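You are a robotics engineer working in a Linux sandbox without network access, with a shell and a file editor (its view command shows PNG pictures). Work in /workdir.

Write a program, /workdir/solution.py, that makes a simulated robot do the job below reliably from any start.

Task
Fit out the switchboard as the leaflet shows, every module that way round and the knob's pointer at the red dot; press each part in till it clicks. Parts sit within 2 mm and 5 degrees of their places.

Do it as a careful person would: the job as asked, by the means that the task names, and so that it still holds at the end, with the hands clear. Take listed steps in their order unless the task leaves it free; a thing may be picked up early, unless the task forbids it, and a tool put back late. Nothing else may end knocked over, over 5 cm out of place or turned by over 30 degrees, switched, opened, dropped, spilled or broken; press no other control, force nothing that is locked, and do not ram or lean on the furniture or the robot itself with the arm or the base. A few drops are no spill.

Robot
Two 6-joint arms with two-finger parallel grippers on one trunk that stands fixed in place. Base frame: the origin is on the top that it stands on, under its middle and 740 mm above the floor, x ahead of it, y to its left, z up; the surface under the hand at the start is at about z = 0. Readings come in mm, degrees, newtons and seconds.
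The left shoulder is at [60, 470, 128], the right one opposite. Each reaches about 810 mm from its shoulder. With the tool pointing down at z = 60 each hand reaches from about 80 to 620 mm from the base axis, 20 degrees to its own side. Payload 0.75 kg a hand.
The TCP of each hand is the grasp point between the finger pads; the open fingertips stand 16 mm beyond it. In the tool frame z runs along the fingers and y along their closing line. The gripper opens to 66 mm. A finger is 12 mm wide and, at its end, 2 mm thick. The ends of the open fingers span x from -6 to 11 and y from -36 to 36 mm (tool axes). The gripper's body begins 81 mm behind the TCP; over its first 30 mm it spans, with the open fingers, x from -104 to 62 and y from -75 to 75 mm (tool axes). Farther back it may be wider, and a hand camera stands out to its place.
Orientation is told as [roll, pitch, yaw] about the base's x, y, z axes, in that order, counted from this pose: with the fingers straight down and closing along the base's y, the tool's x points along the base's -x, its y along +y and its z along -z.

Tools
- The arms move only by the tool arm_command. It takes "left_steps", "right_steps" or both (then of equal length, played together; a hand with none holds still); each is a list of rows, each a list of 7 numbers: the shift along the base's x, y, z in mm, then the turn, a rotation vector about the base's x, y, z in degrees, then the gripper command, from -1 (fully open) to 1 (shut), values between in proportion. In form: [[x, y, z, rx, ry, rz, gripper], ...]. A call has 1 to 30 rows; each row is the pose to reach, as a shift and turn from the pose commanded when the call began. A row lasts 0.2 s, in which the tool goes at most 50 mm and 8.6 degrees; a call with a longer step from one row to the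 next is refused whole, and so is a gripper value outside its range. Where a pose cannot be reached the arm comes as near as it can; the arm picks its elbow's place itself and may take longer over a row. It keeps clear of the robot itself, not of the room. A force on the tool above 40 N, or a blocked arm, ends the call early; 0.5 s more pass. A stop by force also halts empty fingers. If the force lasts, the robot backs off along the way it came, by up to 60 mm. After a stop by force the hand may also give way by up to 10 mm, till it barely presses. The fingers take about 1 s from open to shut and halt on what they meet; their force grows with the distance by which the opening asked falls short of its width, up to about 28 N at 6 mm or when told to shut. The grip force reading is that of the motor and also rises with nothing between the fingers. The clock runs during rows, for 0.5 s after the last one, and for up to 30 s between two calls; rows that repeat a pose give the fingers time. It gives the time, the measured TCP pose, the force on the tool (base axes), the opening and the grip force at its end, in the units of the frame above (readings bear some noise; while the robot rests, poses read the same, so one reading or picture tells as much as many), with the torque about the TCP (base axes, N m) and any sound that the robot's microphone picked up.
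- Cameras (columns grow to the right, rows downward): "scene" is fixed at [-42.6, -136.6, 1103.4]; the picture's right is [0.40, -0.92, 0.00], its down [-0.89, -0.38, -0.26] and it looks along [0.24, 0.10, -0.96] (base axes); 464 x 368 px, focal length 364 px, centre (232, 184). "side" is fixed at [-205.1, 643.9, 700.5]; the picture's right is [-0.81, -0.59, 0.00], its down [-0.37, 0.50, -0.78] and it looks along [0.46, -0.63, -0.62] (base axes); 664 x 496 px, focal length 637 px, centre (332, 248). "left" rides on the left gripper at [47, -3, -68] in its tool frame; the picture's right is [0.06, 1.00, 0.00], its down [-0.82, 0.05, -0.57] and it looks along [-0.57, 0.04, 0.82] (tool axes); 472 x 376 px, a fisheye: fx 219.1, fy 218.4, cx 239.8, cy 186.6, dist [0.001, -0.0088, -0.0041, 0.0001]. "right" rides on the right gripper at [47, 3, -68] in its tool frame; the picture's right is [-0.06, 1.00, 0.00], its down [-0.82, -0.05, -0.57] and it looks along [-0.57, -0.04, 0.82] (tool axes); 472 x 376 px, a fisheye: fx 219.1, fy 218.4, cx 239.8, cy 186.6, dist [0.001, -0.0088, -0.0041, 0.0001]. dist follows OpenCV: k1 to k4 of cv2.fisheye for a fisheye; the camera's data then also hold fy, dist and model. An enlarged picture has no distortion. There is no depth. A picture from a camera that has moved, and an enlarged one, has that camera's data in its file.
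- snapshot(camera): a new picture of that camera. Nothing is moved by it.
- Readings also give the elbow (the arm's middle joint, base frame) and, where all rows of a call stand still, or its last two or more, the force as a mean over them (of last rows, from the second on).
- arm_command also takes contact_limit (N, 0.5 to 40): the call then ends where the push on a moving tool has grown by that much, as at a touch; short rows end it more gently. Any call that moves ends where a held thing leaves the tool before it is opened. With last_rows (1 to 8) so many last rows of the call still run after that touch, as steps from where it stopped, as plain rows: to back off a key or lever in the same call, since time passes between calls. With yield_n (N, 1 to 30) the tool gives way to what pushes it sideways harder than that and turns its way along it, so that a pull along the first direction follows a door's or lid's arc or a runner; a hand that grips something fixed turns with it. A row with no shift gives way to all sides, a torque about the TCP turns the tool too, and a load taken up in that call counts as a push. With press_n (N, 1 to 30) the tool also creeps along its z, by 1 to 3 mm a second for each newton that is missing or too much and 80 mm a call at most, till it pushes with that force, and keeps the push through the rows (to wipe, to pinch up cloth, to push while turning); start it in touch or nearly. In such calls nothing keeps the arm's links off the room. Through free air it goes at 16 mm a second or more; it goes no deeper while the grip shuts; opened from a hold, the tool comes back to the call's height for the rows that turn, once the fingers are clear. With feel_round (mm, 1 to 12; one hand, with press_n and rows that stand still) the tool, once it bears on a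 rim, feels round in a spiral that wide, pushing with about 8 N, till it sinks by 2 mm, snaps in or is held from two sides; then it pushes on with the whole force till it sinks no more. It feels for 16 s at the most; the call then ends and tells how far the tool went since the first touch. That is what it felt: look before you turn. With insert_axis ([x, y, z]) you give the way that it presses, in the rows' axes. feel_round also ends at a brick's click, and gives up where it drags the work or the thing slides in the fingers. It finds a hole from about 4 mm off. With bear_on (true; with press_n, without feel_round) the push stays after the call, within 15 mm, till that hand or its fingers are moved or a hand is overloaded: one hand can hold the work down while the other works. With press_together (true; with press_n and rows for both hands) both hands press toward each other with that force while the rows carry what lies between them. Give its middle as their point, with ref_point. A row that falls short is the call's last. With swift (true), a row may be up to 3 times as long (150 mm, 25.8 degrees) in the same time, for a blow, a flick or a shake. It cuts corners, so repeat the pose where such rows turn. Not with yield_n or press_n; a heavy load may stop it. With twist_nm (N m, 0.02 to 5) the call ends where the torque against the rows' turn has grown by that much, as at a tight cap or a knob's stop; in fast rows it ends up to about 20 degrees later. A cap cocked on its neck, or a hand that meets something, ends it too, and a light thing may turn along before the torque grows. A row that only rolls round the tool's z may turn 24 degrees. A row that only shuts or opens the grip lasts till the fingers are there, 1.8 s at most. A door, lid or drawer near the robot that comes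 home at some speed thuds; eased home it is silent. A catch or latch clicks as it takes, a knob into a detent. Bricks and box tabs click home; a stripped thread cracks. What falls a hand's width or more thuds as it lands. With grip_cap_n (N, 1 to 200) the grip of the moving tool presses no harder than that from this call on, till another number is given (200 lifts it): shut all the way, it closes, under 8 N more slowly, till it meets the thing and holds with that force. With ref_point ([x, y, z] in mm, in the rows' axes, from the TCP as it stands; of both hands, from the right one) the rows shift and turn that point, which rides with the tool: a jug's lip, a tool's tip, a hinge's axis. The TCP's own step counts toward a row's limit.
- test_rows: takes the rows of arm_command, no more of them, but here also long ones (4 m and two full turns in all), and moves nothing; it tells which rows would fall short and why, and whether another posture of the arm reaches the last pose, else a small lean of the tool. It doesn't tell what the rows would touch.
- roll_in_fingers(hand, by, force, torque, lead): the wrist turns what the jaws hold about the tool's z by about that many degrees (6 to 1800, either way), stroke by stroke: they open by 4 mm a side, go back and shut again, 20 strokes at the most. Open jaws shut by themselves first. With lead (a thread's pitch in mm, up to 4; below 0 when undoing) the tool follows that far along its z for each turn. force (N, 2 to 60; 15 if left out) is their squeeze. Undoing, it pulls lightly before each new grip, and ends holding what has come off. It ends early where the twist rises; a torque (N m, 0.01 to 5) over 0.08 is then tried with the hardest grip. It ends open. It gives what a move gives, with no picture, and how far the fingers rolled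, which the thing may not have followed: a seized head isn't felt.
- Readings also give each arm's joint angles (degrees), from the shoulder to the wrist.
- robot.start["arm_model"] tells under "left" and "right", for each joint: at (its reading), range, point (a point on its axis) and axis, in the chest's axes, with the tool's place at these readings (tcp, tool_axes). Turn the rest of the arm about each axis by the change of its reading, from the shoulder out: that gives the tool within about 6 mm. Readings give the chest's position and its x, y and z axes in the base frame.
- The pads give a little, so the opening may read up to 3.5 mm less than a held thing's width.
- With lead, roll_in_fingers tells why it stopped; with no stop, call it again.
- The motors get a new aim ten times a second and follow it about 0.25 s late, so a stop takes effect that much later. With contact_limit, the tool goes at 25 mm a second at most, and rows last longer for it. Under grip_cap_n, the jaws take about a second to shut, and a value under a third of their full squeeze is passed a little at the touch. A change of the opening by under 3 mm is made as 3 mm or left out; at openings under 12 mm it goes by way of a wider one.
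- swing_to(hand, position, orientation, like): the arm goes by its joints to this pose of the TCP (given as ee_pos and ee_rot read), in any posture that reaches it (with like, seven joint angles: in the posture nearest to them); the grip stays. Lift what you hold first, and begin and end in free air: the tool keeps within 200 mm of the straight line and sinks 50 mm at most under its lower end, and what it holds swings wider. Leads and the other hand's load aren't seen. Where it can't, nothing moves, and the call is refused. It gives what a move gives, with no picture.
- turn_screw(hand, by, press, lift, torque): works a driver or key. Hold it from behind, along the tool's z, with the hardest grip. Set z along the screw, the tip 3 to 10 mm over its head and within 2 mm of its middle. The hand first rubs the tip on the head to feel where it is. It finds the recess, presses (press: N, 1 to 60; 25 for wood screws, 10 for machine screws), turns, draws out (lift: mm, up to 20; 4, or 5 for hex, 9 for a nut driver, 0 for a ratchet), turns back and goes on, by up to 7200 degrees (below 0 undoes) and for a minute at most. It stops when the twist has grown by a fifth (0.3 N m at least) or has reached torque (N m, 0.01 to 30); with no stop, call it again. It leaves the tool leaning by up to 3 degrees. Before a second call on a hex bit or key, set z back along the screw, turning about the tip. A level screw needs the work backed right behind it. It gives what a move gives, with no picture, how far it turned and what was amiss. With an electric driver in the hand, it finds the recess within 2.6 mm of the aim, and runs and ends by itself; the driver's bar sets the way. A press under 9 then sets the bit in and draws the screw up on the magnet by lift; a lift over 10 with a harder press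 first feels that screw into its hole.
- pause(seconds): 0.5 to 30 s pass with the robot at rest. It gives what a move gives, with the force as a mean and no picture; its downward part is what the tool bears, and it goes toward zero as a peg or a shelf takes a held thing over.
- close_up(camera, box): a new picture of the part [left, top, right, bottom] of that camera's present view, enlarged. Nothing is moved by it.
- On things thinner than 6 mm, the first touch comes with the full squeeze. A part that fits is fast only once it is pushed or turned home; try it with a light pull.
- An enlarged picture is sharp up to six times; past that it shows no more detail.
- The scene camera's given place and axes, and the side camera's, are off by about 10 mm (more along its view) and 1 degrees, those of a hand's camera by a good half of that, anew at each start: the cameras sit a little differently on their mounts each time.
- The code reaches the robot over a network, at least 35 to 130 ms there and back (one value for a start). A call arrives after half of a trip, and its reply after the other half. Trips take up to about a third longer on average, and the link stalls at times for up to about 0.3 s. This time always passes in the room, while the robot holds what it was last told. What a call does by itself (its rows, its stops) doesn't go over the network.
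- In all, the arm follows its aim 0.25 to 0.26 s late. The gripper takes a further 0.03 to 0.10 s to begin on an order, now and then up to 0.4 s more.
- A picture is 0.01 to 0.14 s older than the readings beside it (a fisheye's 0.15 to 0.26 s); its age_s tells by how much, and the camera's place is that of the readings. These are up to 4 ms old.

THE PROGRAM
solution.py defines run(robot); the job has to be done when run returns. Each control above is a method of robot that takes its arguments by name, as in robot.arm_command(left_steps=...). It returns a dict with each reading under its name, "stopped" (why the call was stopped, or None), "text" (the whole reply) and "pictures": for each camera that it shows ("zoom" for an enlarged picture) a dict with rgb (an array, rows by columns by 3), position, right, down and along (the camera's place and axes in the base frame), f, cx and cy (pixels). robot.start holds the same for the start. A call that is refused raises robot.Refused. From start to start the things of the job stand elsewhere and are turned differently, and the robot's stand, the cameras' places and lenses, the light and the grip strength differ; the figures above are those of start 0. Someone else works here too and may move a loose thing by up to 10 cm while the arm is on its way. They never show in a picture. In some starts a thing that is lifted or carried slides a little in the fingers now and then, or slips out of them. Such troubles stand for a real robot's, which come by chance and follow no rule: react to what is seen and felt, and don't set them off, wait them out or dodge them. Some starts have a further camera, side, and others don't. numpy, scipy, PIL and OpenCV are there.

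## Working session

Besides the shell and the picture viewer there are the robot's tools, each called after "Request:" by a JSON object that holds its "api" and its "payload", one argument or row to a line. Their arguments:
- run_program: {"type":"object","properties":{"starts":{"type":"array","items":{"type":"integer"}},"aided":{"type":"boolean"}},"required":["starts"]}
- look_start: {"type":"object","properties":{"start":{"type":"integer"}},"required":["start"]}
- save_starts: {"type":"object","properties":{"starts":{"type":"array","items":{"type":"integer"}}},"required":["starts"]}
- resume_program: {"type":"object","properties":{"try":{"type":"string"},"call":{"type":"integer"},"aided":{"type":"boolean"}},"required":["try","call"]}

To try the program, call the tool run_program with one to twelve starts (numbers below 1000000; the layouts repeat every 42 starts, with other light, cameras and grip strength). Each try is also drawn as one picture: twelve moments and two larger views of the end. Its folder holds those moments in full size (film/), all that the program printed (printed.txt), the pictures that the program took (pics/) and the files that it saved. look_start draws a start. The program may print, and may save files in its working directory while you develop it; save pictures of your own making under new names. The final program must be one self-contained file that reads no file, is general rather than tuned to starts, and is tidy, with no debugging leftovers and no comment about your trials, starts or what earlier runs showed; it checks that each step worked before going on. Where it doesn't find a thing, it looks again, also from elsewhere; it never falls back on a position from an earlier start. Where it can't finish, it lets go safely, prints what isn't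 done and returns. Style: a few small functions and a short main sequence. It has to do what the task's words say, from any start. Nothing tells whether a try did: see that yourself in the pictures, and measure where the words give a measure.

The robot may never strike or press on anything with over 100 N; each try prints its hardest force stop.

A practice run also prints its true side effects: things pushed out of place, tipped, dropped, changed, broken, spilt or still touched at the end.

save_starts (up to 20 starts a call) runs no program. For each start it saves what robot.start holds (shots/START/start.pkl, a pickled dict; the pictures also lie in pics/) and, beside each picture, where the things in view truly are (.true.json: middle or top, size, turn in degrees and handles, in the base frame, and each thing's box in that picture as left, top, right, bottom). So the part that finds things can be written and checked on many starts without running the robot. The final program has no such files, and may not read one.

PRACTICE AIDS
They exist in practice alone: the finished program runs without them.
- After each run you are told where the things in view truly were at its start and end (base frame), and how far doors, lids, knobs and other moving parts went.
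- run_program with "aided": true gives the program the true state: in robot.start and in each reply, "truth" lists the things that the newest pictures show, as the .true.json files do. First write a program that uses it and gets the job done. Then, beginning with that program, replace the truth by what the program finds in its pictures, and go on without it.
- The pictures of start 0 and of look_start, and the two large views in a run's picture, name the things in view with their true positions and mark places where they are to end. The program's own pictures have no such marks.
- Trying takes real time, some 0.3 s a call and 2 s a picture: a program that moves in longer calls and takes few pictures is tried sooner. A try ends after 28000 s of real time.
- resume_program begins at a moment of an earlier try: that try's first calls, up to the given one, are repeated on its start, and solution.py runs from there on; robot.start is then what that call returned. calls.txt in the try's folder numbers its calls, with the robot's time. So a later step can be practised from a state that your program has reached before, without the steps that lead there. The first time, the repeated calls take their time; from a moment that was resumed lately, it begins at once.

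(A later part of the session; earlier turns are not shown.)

```bash
cd /workdir; ls -R runs/005_start0; cat runs/005_start0/calls.txt; head -c 6000 runs/005_start0/printed.txt; cat > mont.py <<'EOF'
import sys, cv2, numpy as np
def mont(files, out, cols=3, scale=1.0):
    ims=[cv2.imread(f) if isinstance(f,str) else f for f in files]
    if scale!=1: ims=[cv2.resize(i,None,fx=scale,fy=scale,interpolation=cv2.INTER_CUBIC if scale>1 else cv2.INTER_AREA) for i in ims]
    h=max(i.shape[0] for i in ims); w=max(i.shape[1] for i in ims)
    rows=(len(ims)+cols-1)//cols
    M=np.zeros((rows*h,cols*w,3),np.uint8)
    for k,i in enumerate(ims):
        M[(k//cols)*h:(k//cols)*h+i.shape[0],(k%cols)*w:(k%cols)*w+i.shape[1]]=i
        if isinstance(files[k],str):
            cv2.putText(M,files[k].split('/')[-1][:-4],((k%cols)*w+3,(k//cols)*h+12),cv2.FONT_HERSHEY_SIMPLEX,0.4,(0,255,255),1)
    cv2.imwrite(out,M)
if __name__=='__main__':
    mont(sys.argv[4:],sys.argv[1],int(sys.argv[2]),float(sys.argv[3]))
EOF
```

```text
runs/005_start0:
calls.txt
film
film.png
pics
printed.txt
solution.py

runs/005_start0/film:
00_0s.png
01_0s.png
02_0s.png
03_3s.png
04_3s.png
05_3s.png
06_3s.png
07_3s.png
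08_3s.png
09_4s.png
10_4s.png
11_4s.png

runs/005_start0/pics:
000_left.json
000_left.png
000_right.json
000_right.png
000_scene.json
000_scene.png
000_side.json
000_side.png
002_scene.json
002_scene.png
003_zoom.json
003_zoom.png
004_zoom.json
004_zoom.png
005_zoom.json
005_zoom.png
006_zoom.json
006_zoom.png
007_zoom.json
007_zoom.png
008_zoom.json
008_zoom.png
009_zoom.json
009_zoom.png
010_zoom.json
010_zoom.png
011_zoom.json
011_zoom.png
012_zoom.json
012_zoom.png
013_zoom.json
013_zoom.png
1 3.0 s arm_command
2 3.0 s snapshot
3 3.1 s close_up
4 3.1 s close_up
5 3.2 s close_up
6 3.2 s close_up
7 3.3 s close_up
8 3.3 s close_up
9 3.4 s close_up
10 3.4 s close_up
11 3.5 s close_up
12 3.5 s close_up
13 3.6 s close_up
dict_keys(['stopped', 'text', 'time', 'left_ee_pos', 'left_ee_rot', 'left_force', 'left_wrist_torque', 'left_finger_gap', 'left_gripper_force', 'left_joint angles', 'left_elbow', 'right_ee_pos', 'right_ee_rot', 'right_force', 'right_wrist_torque', 'right_finger_gap', 'right_gripper_force', 'right_joint angles', 'right_elbow', 'chest position', 'chest axes', 'truth', 'pictures', 'arm_model'])
['Refused', 'start']
[{'name': 'switch box', 'centre': [201.0, -34.0, 20.0], 'size': [240.0, 198.0, 40.0], 'yaw': -85.0, 'tilt': 0, 'foot_top_z': [0.0, 40.0]}, {'name': 'light switch module', 'centre': [118.0, -209.0, 15.0], 'size': [22.0, 45.0, 29.0], 'yaw': -59.0, 'tilt': 0, 'foot_top_z': [0.0, 29.0]}, {'name': 'light switch module', 'centre': [351.0, 18.0, 15.0], 'size': [22.0, 45.0, 29.0], 'yaw': -84.0, 'tilt': 0, 'foot_top_z': [0.0, 29.0]}, {'name': 'light switch module', 'centre': [134.0, 293.0, 10.0], 'size': [22.0, 45.0, 29.0], 'yaw': 96.0, 'tilt': 84, 'foot_top_z': [-2.0, 23.0]}, {'name': 'bell push module', 'centre': [242.0, -316.0, 10.0], 'size': [22.0, 45.0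, 29.0], 'yaw': -103.0, 'tilt': 84, 'foot_top_z': [-2.0, 23.0]}, {'name': 'light switch module', 'centre': [-60.0, 76.0, 10.0], 'size': [22.0, 45.0, 29.0], 'yaw': -67.0, 'tilt': 84, 'foot_top_z': [-2.0, 23.0]}, {'name': 'light switch module', 'centre': [158.0, -288.0, 10.0], 'size': [22.0, 45.0, 29.0], 'yaw': 132.0, 'tilt': 84, 'foot_top_z': [-2.0, 23.0]}, {'name': 'fan regulator module', 'centre': [253.0, 279.0, 20.0], 'size': [45.0, 45.0, 40.0], 'yaw': 45.0, 'tilt': 0, 'foot_top_z': [0.0, 40.0]}, {'name': 'fuse module', 'centre': [-49.0, -135.0, 15.0], 'size': [45.0, 45.0, 29.0], 'yaw': -58.0, 'tilt': 0, 'foot_top_z': [0.0, 29.0]}, {'name': 'power switch module', 'centre': [239.0, 169.0, 10.0], 'size': [22.0, 45.0, 29.0], 'yaw': 12.0, 'tilt': 84, 'foot_top_z': [-2.0, 23.0]}, {'name': 'socket module', 'centre': [235.0, -227.0, 15.0], 'size': [45.0, 45.0, 29.0], 'yaw': -85.0, 'tilt': 0, 'foot_top_z': [0.0, 29.0]}, {'name': 'power switch module', 'centre': [168.0, -383.0, 15.0], 'size': [22.0, 45.0, 29.0], 'yaw': -72.0, 'tilt': 0, 'foot_top_z': [0.0, 29.0]}, {'name': 'socket module', 'centre': [165.0, 138.0, 15.0], 'size': [45.0, 45.0, 29.0], 'yaw': -94.0, 'tilt': 0, 'foot_top_z': [0.0, 29.0]}, {'name': 'regulator knob', 'centre': [60.0, -323.0, 9.0], 'size': [27.0, 26.0, 17.0], 'yaw': -46.0, 'tilt': 0, 'foot_top_z': [0.0, 17.0]}, {'name': 'cover frame', 'centre': [380.0, 260.0, 9.0], 'size': [206.0, 59.0, 8.0], 'yaw': -81.0, 'tilt': 9, 'foot_top_z': [0.0, 17.0]}, {'name': 'cover frame', 'centre': [367.0, -331.0, 12.0], 'size': [206.0, 59.0, 8.0], 'yaw': -104.0, 'tilt': 7, 'foot_top_z': [0.0, 24.0]}]
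time: 3.0
left_ee_pos: [207.5, 439.9, 324.1]
left_ee_rot: [0.1, 0.5, -0.2]
left_force: [2.5, -0.8, -1.1]
left_wrist_torque: [0.0, -0.24, 0.04]
left_finger_gap: 66.0
left_gripper_force: 0.1
left_joint angles: [11.6, -35.2, 0.0, 102.4, 0.0, 113.3, 11.3]
left_elbow: [-62.1, 495.2, 407.0]
right_ee_pos: [338.6, -590.1, 270.6]
right_ee_rot: [0.7, 1.4, 0.3]
right_force: [1.8, 0.4, -5.5]
right_wrist_torque: [-0.1, -0.21, -0.03]
right_finger_gap: 66.0
right_gripper_force: 0.1
right_joint angles: [-23.4, -9.1, 0.0, 92.1, 0.0, 98.7, -23.7]
right_elbow: [70.1, -474.0, 434.1]
left joints allow a turn about the tool's z of: [180.0, -160.0]
right joints allow a turn about the tool's z of: [190.0, -150.0]
chest position: [0.1, -0.2, 127.9]
chest axes: [[1.0, 0.0, 0.0], [0.0, 1.0, 0.0], [0.0, 0.0, 1.0]]
dict_keys(['stopped', 'text', 'time', 'left_ee_pos', 'left_ee_rot', 'left_force', 'left_wrist_torque', 'left_finger_gap', 'left_gripper_force', 'left_joint angles', 'left_elbow', 'right_ee_pos', 'right_ee_rot', 'right_force', 'right_wrist_torque', 'right_finger_gap', 'right_gripper_force', 'right_joint angles', 'right_elbow', "left joints allow a turn about the tool's z of", "right joints allow a turn about the tool's z of", 'chest position', 'chest axes', 'truth', 'pictures']) dict_keys([])
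dict_keys(['stopped', 'text', 'taken', 'truth', 'pictures'])
{'position': array([ -42.6, -136.6, 1103.4]), 'right': array([ 0.3955, -0.9185,  0.    ]), 'down': array([-0.8861, -0.3816, -0.263 ]), 'along': array([ 0.2415,  0.104 , -0.9648]), 'f': 1031.5, 'cx': 39.5, 'cy': 492.6, 'age_s': 0.018, 'rgb': (368, 464, 3)}
{'position': array([ -42.6, -136.6, 1103.4]), 'right': array([ 0.3955, -0.9185,  0.    ]), 'down': array([-0.8861, -0.3816, -0.263 ]), 'along': array([ 0.2415,  0.104 , -0.9648]), 'f': 2063.0, 'cx': 45.2, 'cy': 985.1, 'age_s': 0.035, 'rgb': (368, 464, 3)}
{'position': array([ -42.6, -136.6, 1103.4]), 'right': array([ 0.3955, -0.9185,  0.    ]), 'down': array([-0.8861, -0.3816, -0.263 ]), 'along': array([ 0.2415,  0.104 , -0.9648]), 'f': 2063.0, 'cx': -322.8, 'cy': 871.9, 'age_s': 0.028, 'rgb': (368, 464, 3)}
{'position': array([ -42.6, -136.6, 1103.4]), 'right': array([ 0.3955, -0.9185,  0.    ]), 'down': array([-0.8861, -0.3816, -0.263 ]), 'along': array([ 0.2415,  0.104 , -0.9648]), 'f': 2063.0, 'cx': 45.2, 'cy': 702.0, 'age_s': 0.044, 'rgb': (368, 464, 3)}
{'position': array([ -42.6, -136.6, 1103.4]), 'right': array([ 0.3955, -0.9185,  0.    ]), 'down': array([-0.8861, -0.3816, -0.263 ]), 'along': array([ 0.2415,  0.104 , -0.9648]), 'f': 2063.0, 'cx': -266.2, 'cy': 588.8, 'age_s': 0.027, 'rgb': (368, 464, 3)}
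{'position': array([ -42.6, -136.6, 1103.4]), 'right': array([ 0.3955, -0.9185,  0.    ]), 'down': array([-0.8861, -0.3816, -0.263 ]), 'along': array([ 0.2415,  0.104 , -0.9648]), 'f': 1489.9, 'cx': 230.0, 'cy': 139.0, 'age_s': 0.034, 'rgb': (368, 464, 3)}
{'position': array([ -42.6, -136.6, 1103.4]), 'right': array([ 0.3955, -0.9185,  0.    ]), 'down': array([-0.8861, -0.3816, -0.263 ]), 'along': array([ 0.2415,  0.104 , -0.9648]), 'f': 1489.9, 'cx': -148.3, 'cy': 139.0, 'age_s': 0.027, 'rgb': (368, 464, 3)}
{'position': array([ -42.6, -136.6, 1103.4]), 'right': array([ 0.3955, -0.9185,  0.    ]), 'down': array([-0.8861, -0.3816, -0.263 ]), 'along': ar
```

```bash
cd /workdir; mkdir -p v; P=runs/005_start0/pics; python3 mont.py v/a.png 2 1.6 $P/003_zoom.png $P/004_zoom.png $P/005_zoom.png $P/006_zoom.png;  python3 mont.py v/b.png 2 1.6 $P/008_zoom.png $P/009_zoom.png $P/010_zoom.png $P/011_zoom.png; python3 mont.py v/c.png 2 1.3 $P/012_zoom.png $P/013_zoom.png
```

```text
(no output)
```

View /workdir/v/a.png

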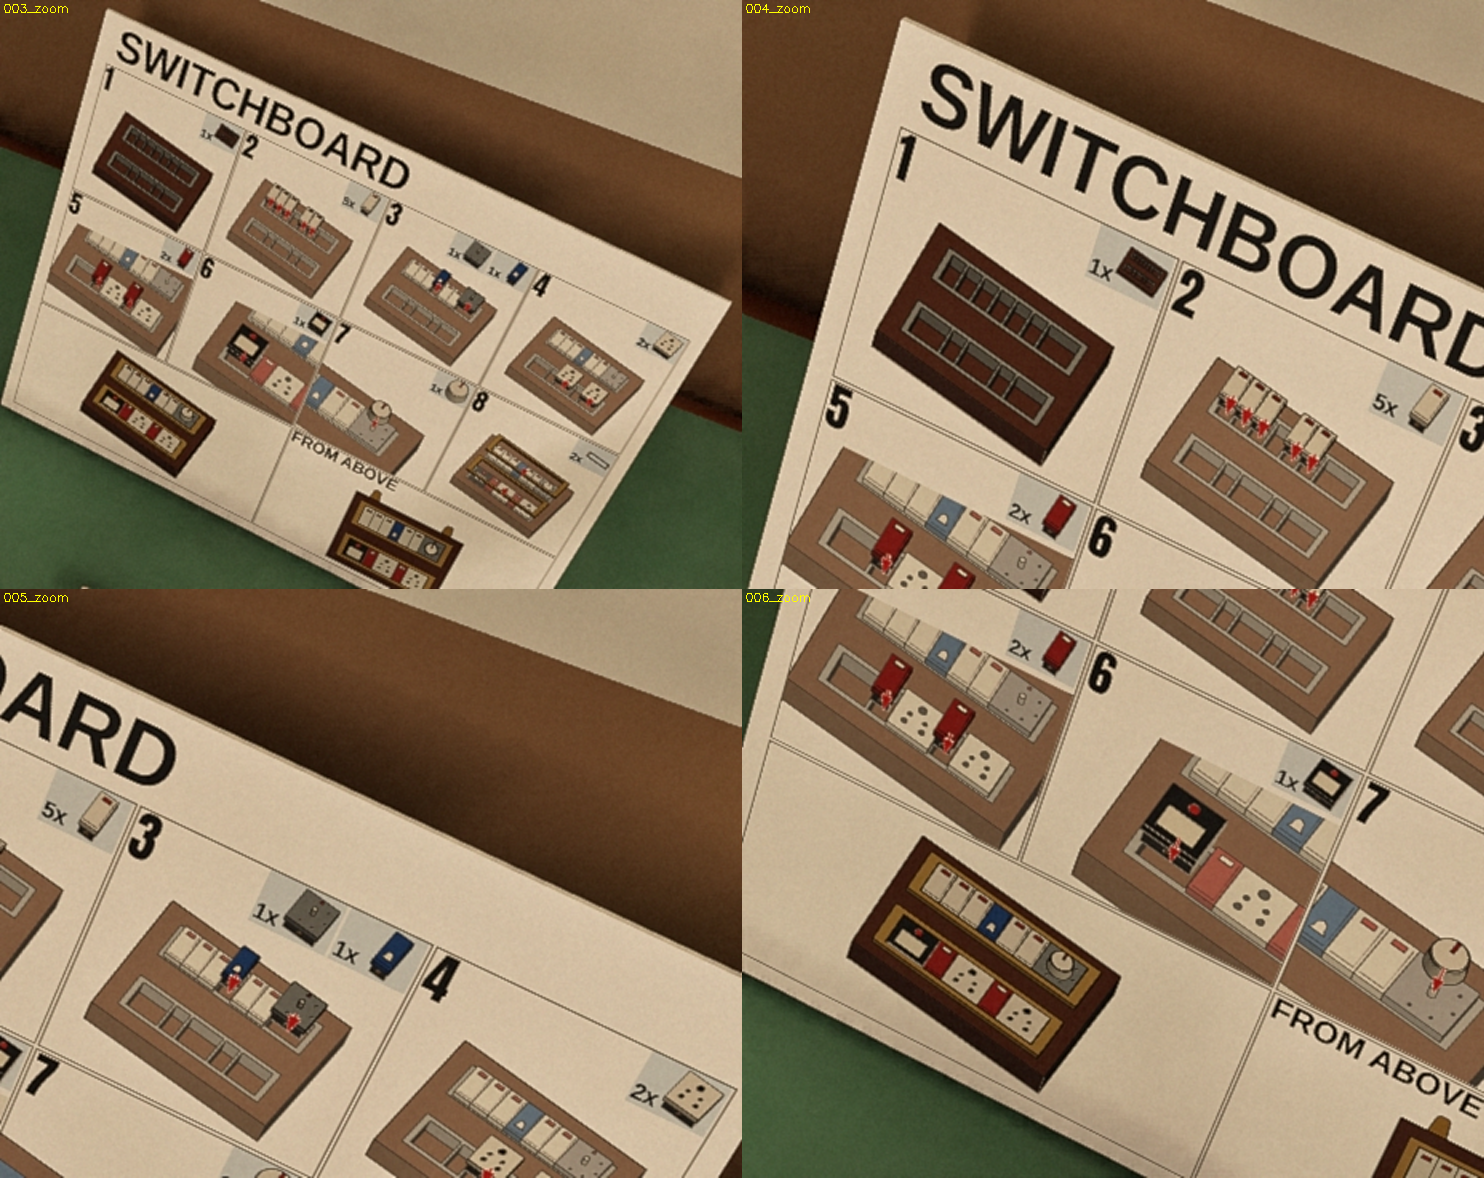

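View /workdir/v/b.png

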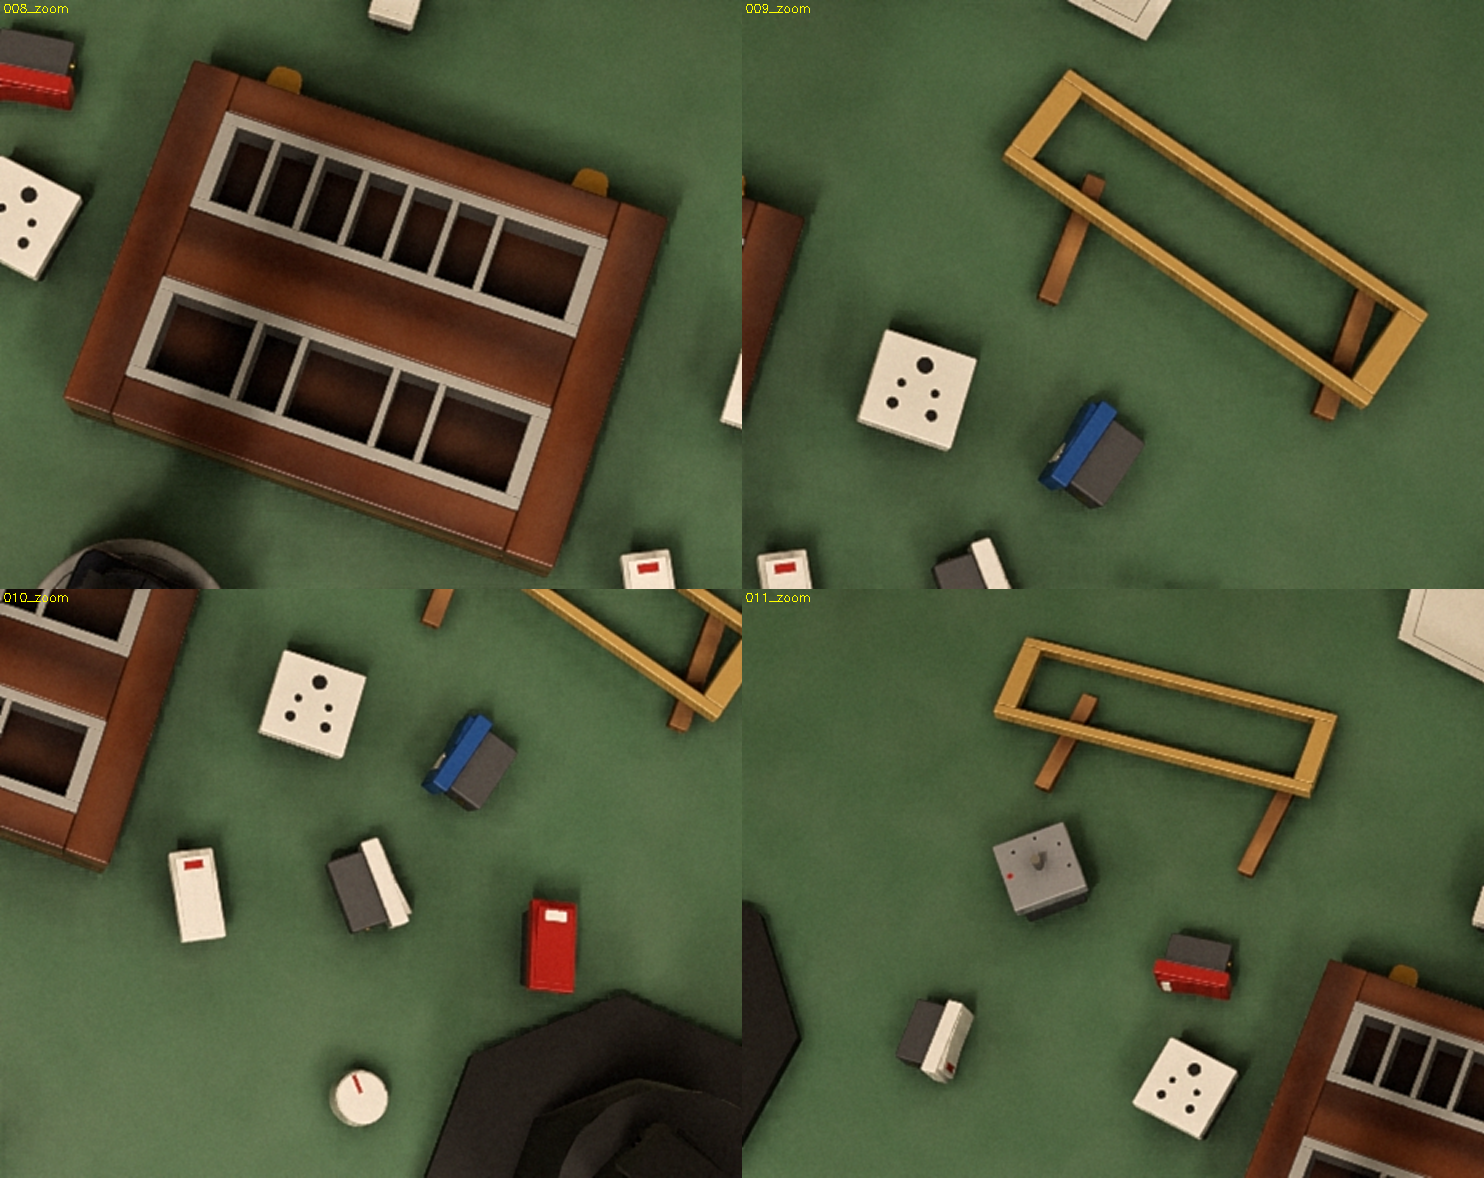

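View /workdir/v/c.png

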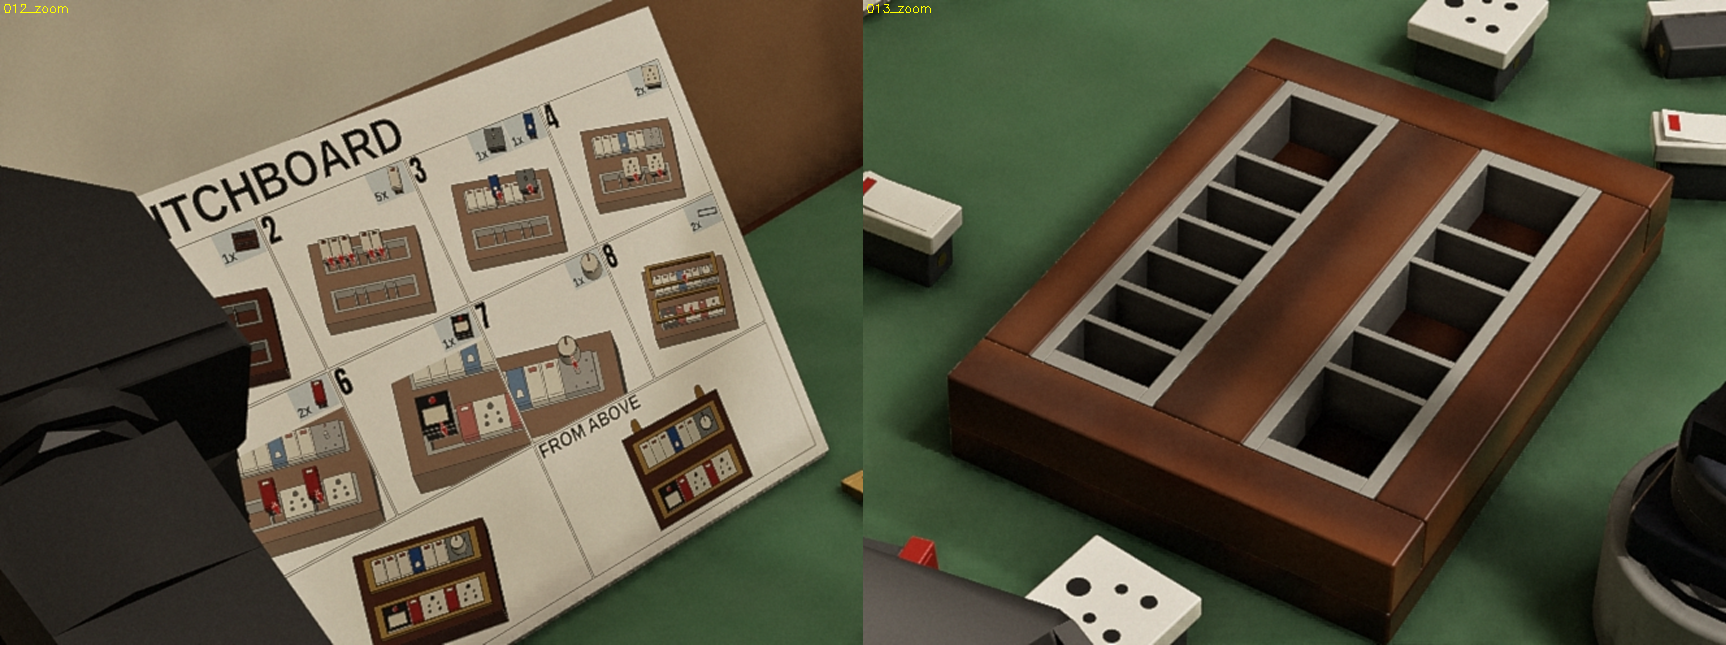

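```bash
cd /workdir; python3 - <<'EOF'
import cv2
from mont import mont
for k in range(4):
    ims=[]
    for s in range(k*12,min(42,k*12+12)):
        i=cv2.imread(f'shots/{s}/pics/000_scene.png'); cv2.putText(i,str(s),(3,20),0,0.7,(0,255,255),2); ims.append(i)
    mont(ims,f'v/sc{k}.png',4)
import json,glob,pickle,numpy as np
for s in range(42):
    d=pickle.load(open(f'shots/{s}/start.pkl','rb'))
    seen={}
    for f in sorted(glob.glob(f'shots/{s}/pics/*.true.json')):
        for t in json.load(open(f))['things']:
            seen[(t['name'],tuple(t['centre']))]=t
    T=list(seen.values())
    b=[t for t in T if t['name']=='switch box'][0]
    p=d['pictures']['scene']
    print(s,len(T),b['centre'][:2],b['yaw'],b['size'],'side' in d['pictures'],p['position'],p['f'],p['rgb'].shape[:2],d['pictures']['left']['f'],'lying',sum(t['tilt']>45 for t in T), 'odd',[(t['name'][:5],t['tilt']) for t in T if t['tilt'] not in (0,84) and 'frame' not in t['name']], [ (t['name'][:5]) for t in T if t['tilt']>45 and t['size'][0]>30], 'x',min(t['centre'][0] for t in T),max(t['centre'][0] for t in T),'y',min(t['centre'][1] for t in T),max(t['centre'][1] for t in T), d['arm_model']['left']['point'][1], d['chest position'])
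EOF
```

```text
0 16 [201.0, -34.0] -85.0 [240.0, 198.0, 40.0] True [ -42.6 -136.6 1103.4] 364.4 (368, 464) 219.1 lying 5 odd [] [] x -60.0 380.0 y -383.0 293.0 [60.0, 470.0, 0.0] [0.1, -0.2, 127.9]
1 16 [291.0, -135.0] -83.0 [240.0, 198.0, 40.0] True [  -5.  -210.7 1107.9] 471.2 (368, 464) 219.1 lying 8 odd [] [] x 51.0 515.0 y -519.0 171.0 [60.0, 470.0, 0.0] [0.0, 0.1, 128.1]
2 16 [335.0, 14.0] -91.0 [240.0, 198.0, 40.0] True [  37.4   98.2 1126.2] 435.4 (368, 464) 219.1 lying 8 odd [] [] x 100.0 442.0 y -390.0 415.0 [60.0, 470.0, 0.0] [0.1, -0.2, 127.9]
3 16 [374.0, -63.0] -4.0 [240.0, 198.0, 40.0] True [ -58.1  119.5 1131.6] 354.4 (368, 464) 219.1 lying 7 odd [] [] x 72.0 492.0 y -420.0 265.0 [60.0, 470.0, 0.0] [-0.0, -0.0, 128.0]
4 16 [352.0, -57.0] 26.0 [240.0, 198.0, 40.0] True [-174.7  -65.4 1068.9] 460.2 (368, 464) 219.1 lying 8 odd [] [] x 43.0 443.0 y -418.0 268.0 [60.0, 470.0, 0.0] [-0.1, -0.1, 128.0]
5 16 [355.0, 29.0] 5.0 [240.0, 198.0, 40.0] True [  41.8 -279.2 1100.7] 456.2 (368, 464) 219.1 lying 7 odd [] [] x 63.0 479.0 y -350.0 393.0 [60.0, 470.0, 0.0] [0.1, -0.0, 127.8]
6 16 [367.0, -9.0] 86.0 [240.0, 198.0, 40.0] True [  44.1 -354.4 1110.6] 463.7 (368, 464) 219.1 lying 7 odd [] [] x 19.0 455.0 y -414.0 306.0 [60.0, 470.0, 0.0] [-0.1, 0.0, 128.1]
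7 16 [331.0, 50.0] -90.0 [240.0, 198.0, 40.0] True [-276.6  -74.1 1432.9] 505.5 (368, 464) 219.1 lying 7 odd [] [] x 29.0 446.0 y -375.0 372.0 [60.0, 470.0, 0.0] [0.0, 0.1, 128.1]
8 16 [231.0, 0.0] -90.0 [240.0, 198.0, 40.0] True [ -24.5  -15.5 1125.6] 479.3 (368, 464) 219.1 lying 7 odd [] [] x -54.0 387.0 y -348.0 323.0 [60.0, 470.0, 0.0] [-0.0, 0.1, 128.1]
9 16 [329.0, -12.0] -101.0 [240.0, 198.0, 40.0] True [ 413.9 -168.9 1442.3] 430.2 (368, 464) 219.1 lying 4 odd [] [] x -22.0 417.0 y -379.0 331.0 [60.0, 470.0, 0.0] [0.0, 0.0, 128.1]
10 16 [293.0, -14.0] 86.0 [240.0, 198.0, 40.0] True [ -11.2  -52.  1135.1] 421.0 (368, 464) 219.1 lying 7 odd [] [] x 9.0 360.0 y -364.0 329.0 [60.0, 470.0, 0.0] [0.1, -0.0, 128.0]
11 16 [195.0, 24.0] -175.0 [240.0, 198.0, 40.0] True [-104.8  272.  1063.2] 351.0 (368, 464) 219.1 lying 4 odd [] [] x -53.0 305.0 y -307.0 324.0 [60.0, 470.0, 0.0] [0.1, -0.2, 127.9]
12 16 [346.0, -63.0] 155.0 [240.0, 198.0, 40.0] True [ -93.2  125.3 1064.9] 407.0 (368, 464) 219.1 lying 4 odd [] [] x 82.0 473.0 y -447.0 295.0 [60.0, 470.0, 0.0] [0.0, 0.1, 128.0]
13 16 [213.0, -37.0] -171.0 [240.0, 198.0, 40.0] True [-132.2  -62.9 1078.1] 383.1 (368, 464) 219.1 lying 5 odd [] [] x 21.0 529.0 y -410.0 307.0 [60.0, 470.0, 0.0] [-0.0, -0.1, 127.9]
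14 16 [328.0, 44.0] -119.0 [240.0, 198.0, 40.0] True [ -19.9  284.  1070.4] 368.6 (368, 464) 219.1 lying 6 odd [] [] x 93.0 449.0 y -427.0 360.0 [60.0, 470.0, 0.0] [-0.1, -0.1, 128.1]
15 16 [288.0, 34.0] 157.0 [240.0, 198.0, 40.0] True [-143.6 -265.2 1466.8] 505.5 (368, 464) 219.1 lying 8 odd [] [] x 33.0 445.0 y -424.0 385.0 [60.0, 470.0, 0.0] [0.0, 0.0, 128.1]
16 16 [308.0, -4.0] 111.0 [240.0, 198.0, 40.0] True [  78.3 -232.3 1456.8] 444.3 (368, 464) 219.1 lying 6 odd [] [] x 75.0 420.0 y -464.0 418.0 [60.0, 470.0, 0.0] [-0.1, 0.0, 127.9]
17 16 [368.0, 53.0] -86.0 [240.0, 198.0, 40.0] True [ -89.1   20.9 1088.3] 461.8 (368, 464) 219.1 lying 8 odd [] [] x 14.0 481.0 y -332.0 382.0 [60.0, 470.0, 0.0] [-0.1, -0.1, 128.0]
18 16 [305.0, -51.0] -90.0 [240.0, 198.0, 40.0] True [  23.    -6.9 1093.8] 460.9 (368, 464) 219.1 lying 8 odd [] [] x 48.0 453.0 y -436.0 339.0 [60.0, 470.0, 0.0] [0.0, -0.1, 127.9]
19 16 [266.0, 31.0] -96.0 [240.0, 198.0, 40.0] True [-337.8  240.1 1425.7] 503.1 (368, 464) 219.1 lying 7 odd [] [] x -3.0 453.0 y -286.0 398.0 [60.0, 470.0, 0.0] [-0.0, 0.1, 128.1]
20 16 [353.0, 53.0] -90.0 [240.0, 198.0, 40.0] True [-132.9  181.7 1487.7] 489.9 (368, 464) 219.1 lying 6 odd [] [] x -11.0 490.0 y -296.0 363.0 [60.0, 470.0, 0.0] [0.0, -0.1, 128.0]
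21 16 [308.0, 26.0] -3.0 [240.0, 198.0, 40.0] True [-129.4   87.  1073.6] 405.5 (368, 464) 219.1 lying 7 odd [] [] x -1.0 408.0 y -427.0 320.0 [60.0, 470.0, 0.0] [-0.2, -0.1, 128.1]
22 16 [319.0, -54.0] -91.0 [240.0, 198.0, 40.0] True [ -43.5  198.2 1028.9] 357.0 (368, 464) 219.1 lying 5 odd [] [] x 53.0 499.0 y -410.0 328.0 [60.0, 470.0, 0.0] [0.1, -0.0, 127.9]
23 16 [304.0, 57.0] -80.0 [240.0, 198.0, 40.0] True [-109.7   57.8 1501.6] 486.1 (368, 464) 219.1 lying 8 odd [] [] x 31.0 453.0 y -373.0 346.0 [60.0, 470.0, 0.0] [-0.2, 0.2, 128.1]
24 16 [285.0, 8.0] -89.0 [240.0, 198.0, 40.0] True [ -98.9   54.2 1446.1] 505.5 (368, 464) 219.1 lying 6 odd [] [] x 35.0 414.0 y -380.0 288.0 [60.0, 470.0, 0.0] [0.2, -0.0, 127.9]
25 16 [311.0, 16.0] 90.0 [240.0, 198.0, 40.0] True [-228.9  -59.4 1472.3] 505.5 (368, 464) 219.1 lying 7 odd [] [] x 37.0 503.0 y -305.0 358.0 [60.0, 470.0, 0.0] [0.2, 0.0, 128.3]
26 16 [226.0, 34.0] -91.0 [240.0, 198.0, 40.0] True [ -24.8  -46.  1166.1] 488.1 (368, 464) 219.1 lying 8 odd [] [] x -22.0 390.0 y -371.0 367.0 [60.0, 470.0, 0.0] [0.1, 0.0, 128.1]
27 16 [232.0, 9.0] 96.0 [240.0, 198.0, 40.0] True [-209.2   39.9 1441.4] 505.5 (368, 464) 219.1 lying 7 odd [] [] x 24.0 462.0 y -322.0 414.0 [60.0, 470.0, 0.0] [-0.1, 0.2, 127.9]
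28 16 [308.0, 61.0] -88.0 [240.0, 198.0, 40.0] True [ 101.2   10.4 1090.2] 429.5 (368, 464) 219.1 lying 8 odd [] [] x 20.0 467.0 y -316.0 435.0 [60.0, 470.0, 0.0] [-0.1, -0.1, 128.1]
29 16 [272.0, -34.0] -81.0 [240.0, 198.0, 40.0] True [-165.5  222.2 1398.6] 505.5 (368, 464) 219.1 lying 7 odd [] [] x 13.0 518.0 y -418.0 280.0 [60.0, 470.0, 0.0] [-0.1, 0.2, 128.0]
30 16 [258.0, -64.0] 179.0 [240.0, 198.0, 40.0] True [ -68.1   39.2 1056.9] 372.6 (368, 464) 219.1 lying 5 odd [] [] x 51.0 436.0 y -400.0 374.0 [60.0, 470.0, 0.0] [-0.1, 0.1, 127.9]
31 16 [373.0, -65.0] 87.0 [240.0, 198.0, 40.0] True [-116.6  -78.9 1147.7] 505.5 (368, 464) 219.1 lying 7 odd [] [] x 50.0 458.0 y -469.0 302.0 [60.0, 470.0, 0.0] [-0.0, -0.0, 128.0]
32 16 [332.0, 33.0] 98.0 [240.0, 198.0, 40.0] True [  17.    30.  1163.3] 448.7 (368, 464) 219.1 lying 5 odd [] [] x 40.0 430.0 y -405.0 365.0 [60.0, 470.0, 0.0] [-0.1, -0.1, 128.0]
33 16 [331.0, -50.0] -90.0 [240.0, 198.0, 40.0] True [ -73.5  168.8 1444.7] 505.5 (368, 464) 219.1 lying 8 odd [] [] x 10.0 470.0 y -444.0 310.0 [60.0, 470.0, 0.0] [0.2, 0.0, 128.0]
34 16 [272.0, -26.0] -170.0 [240.0, 198.0, 40.0] True [-119.8 -102.6 1486.8] 505.5 (368, 464) 219.1 lying 7 odd [] [] x 78.0 436.0 y -405.0 281.0 [60.0, 470.0, 0.0] [0.1, 0.0, 128.1]
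35 16 [366.0, -33.0] -175.0 [240.0, 198.0, 40.0] True [  48.9  209.1 1063.8] 339.3 (368, 464) 219.1 lying 6 odd [] [] x 16.0 442.0 y -364.0 303.0 [60.0, 470.0, 0.0] [-0.1, -0.1, 128.1]
36 16 [361.0, -10.0] -88.0 [240.0, 198.0, 40.0] True [  60.9  -32.7 1147.7] 414.1 (368, 464) 219.1 lying 7 odd [] [] x 67.0 537.0 y -389.0 328.0 [60.0, 470.0, 0.0] [0.0, -0.0, 128.0]
37 16 [287.0, -167.0] -85.0 [240.0, 198.0, 40.0] True [ -42.7 -127.1 1070.2] 448.1 (368, 464) 219.1 lying 7 odd [] [] x 39.0 437.0 y -511.0 267.0 [60.0, 470.0, 0.0] [-0.1, -0.2, 128.2]
38 16 [331.0, -59.0] 23.0 [240.0, 198.0, 40.0] True [ -41.4    9.7 1135.5] 438.5 (368, 464) 219.1 lying 5 odd [] [] x 129.0 480.0 y -520.0 304.0 [60.0, 470.0, 0.0] [-0.2, -0.3, 127.9]
39 16 [330.0, -46.0] -89.0 [240.0, 198.0, 40.0] True [-203.4  271.1 1409.3] 505.5 (368, 464) 219.1 lying 6 odd [] [] x 129.0 481.0 y -404.0 275.0 [60.0, 470.0, 0.0] [-0.1, -0.2, 127.9]
40 16 [355.0, 83.0] -78.0 [240.0, 198.0, 40.0] True [  89.8   12.6 1157.2] 441.7 (368, 464) 219.1 lying 7 odd [] [] x 93.0 482.0 y -317.0 434.0 [60.0, 470.0, 0.0] [0.2, 0.0, 128.0]
41 16 [331.0, -50.0] -90.0 [240.0, 198.0, 40.0] True [-224.9 -190.9 1422.3] 505.5 (368, 464) 219.1 lying 8 odd [] [] x 90.0 501.0 y -458.0 276.0 [60.0, 470.0, 0.0] [0.1, 0.1, 128.1]
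```

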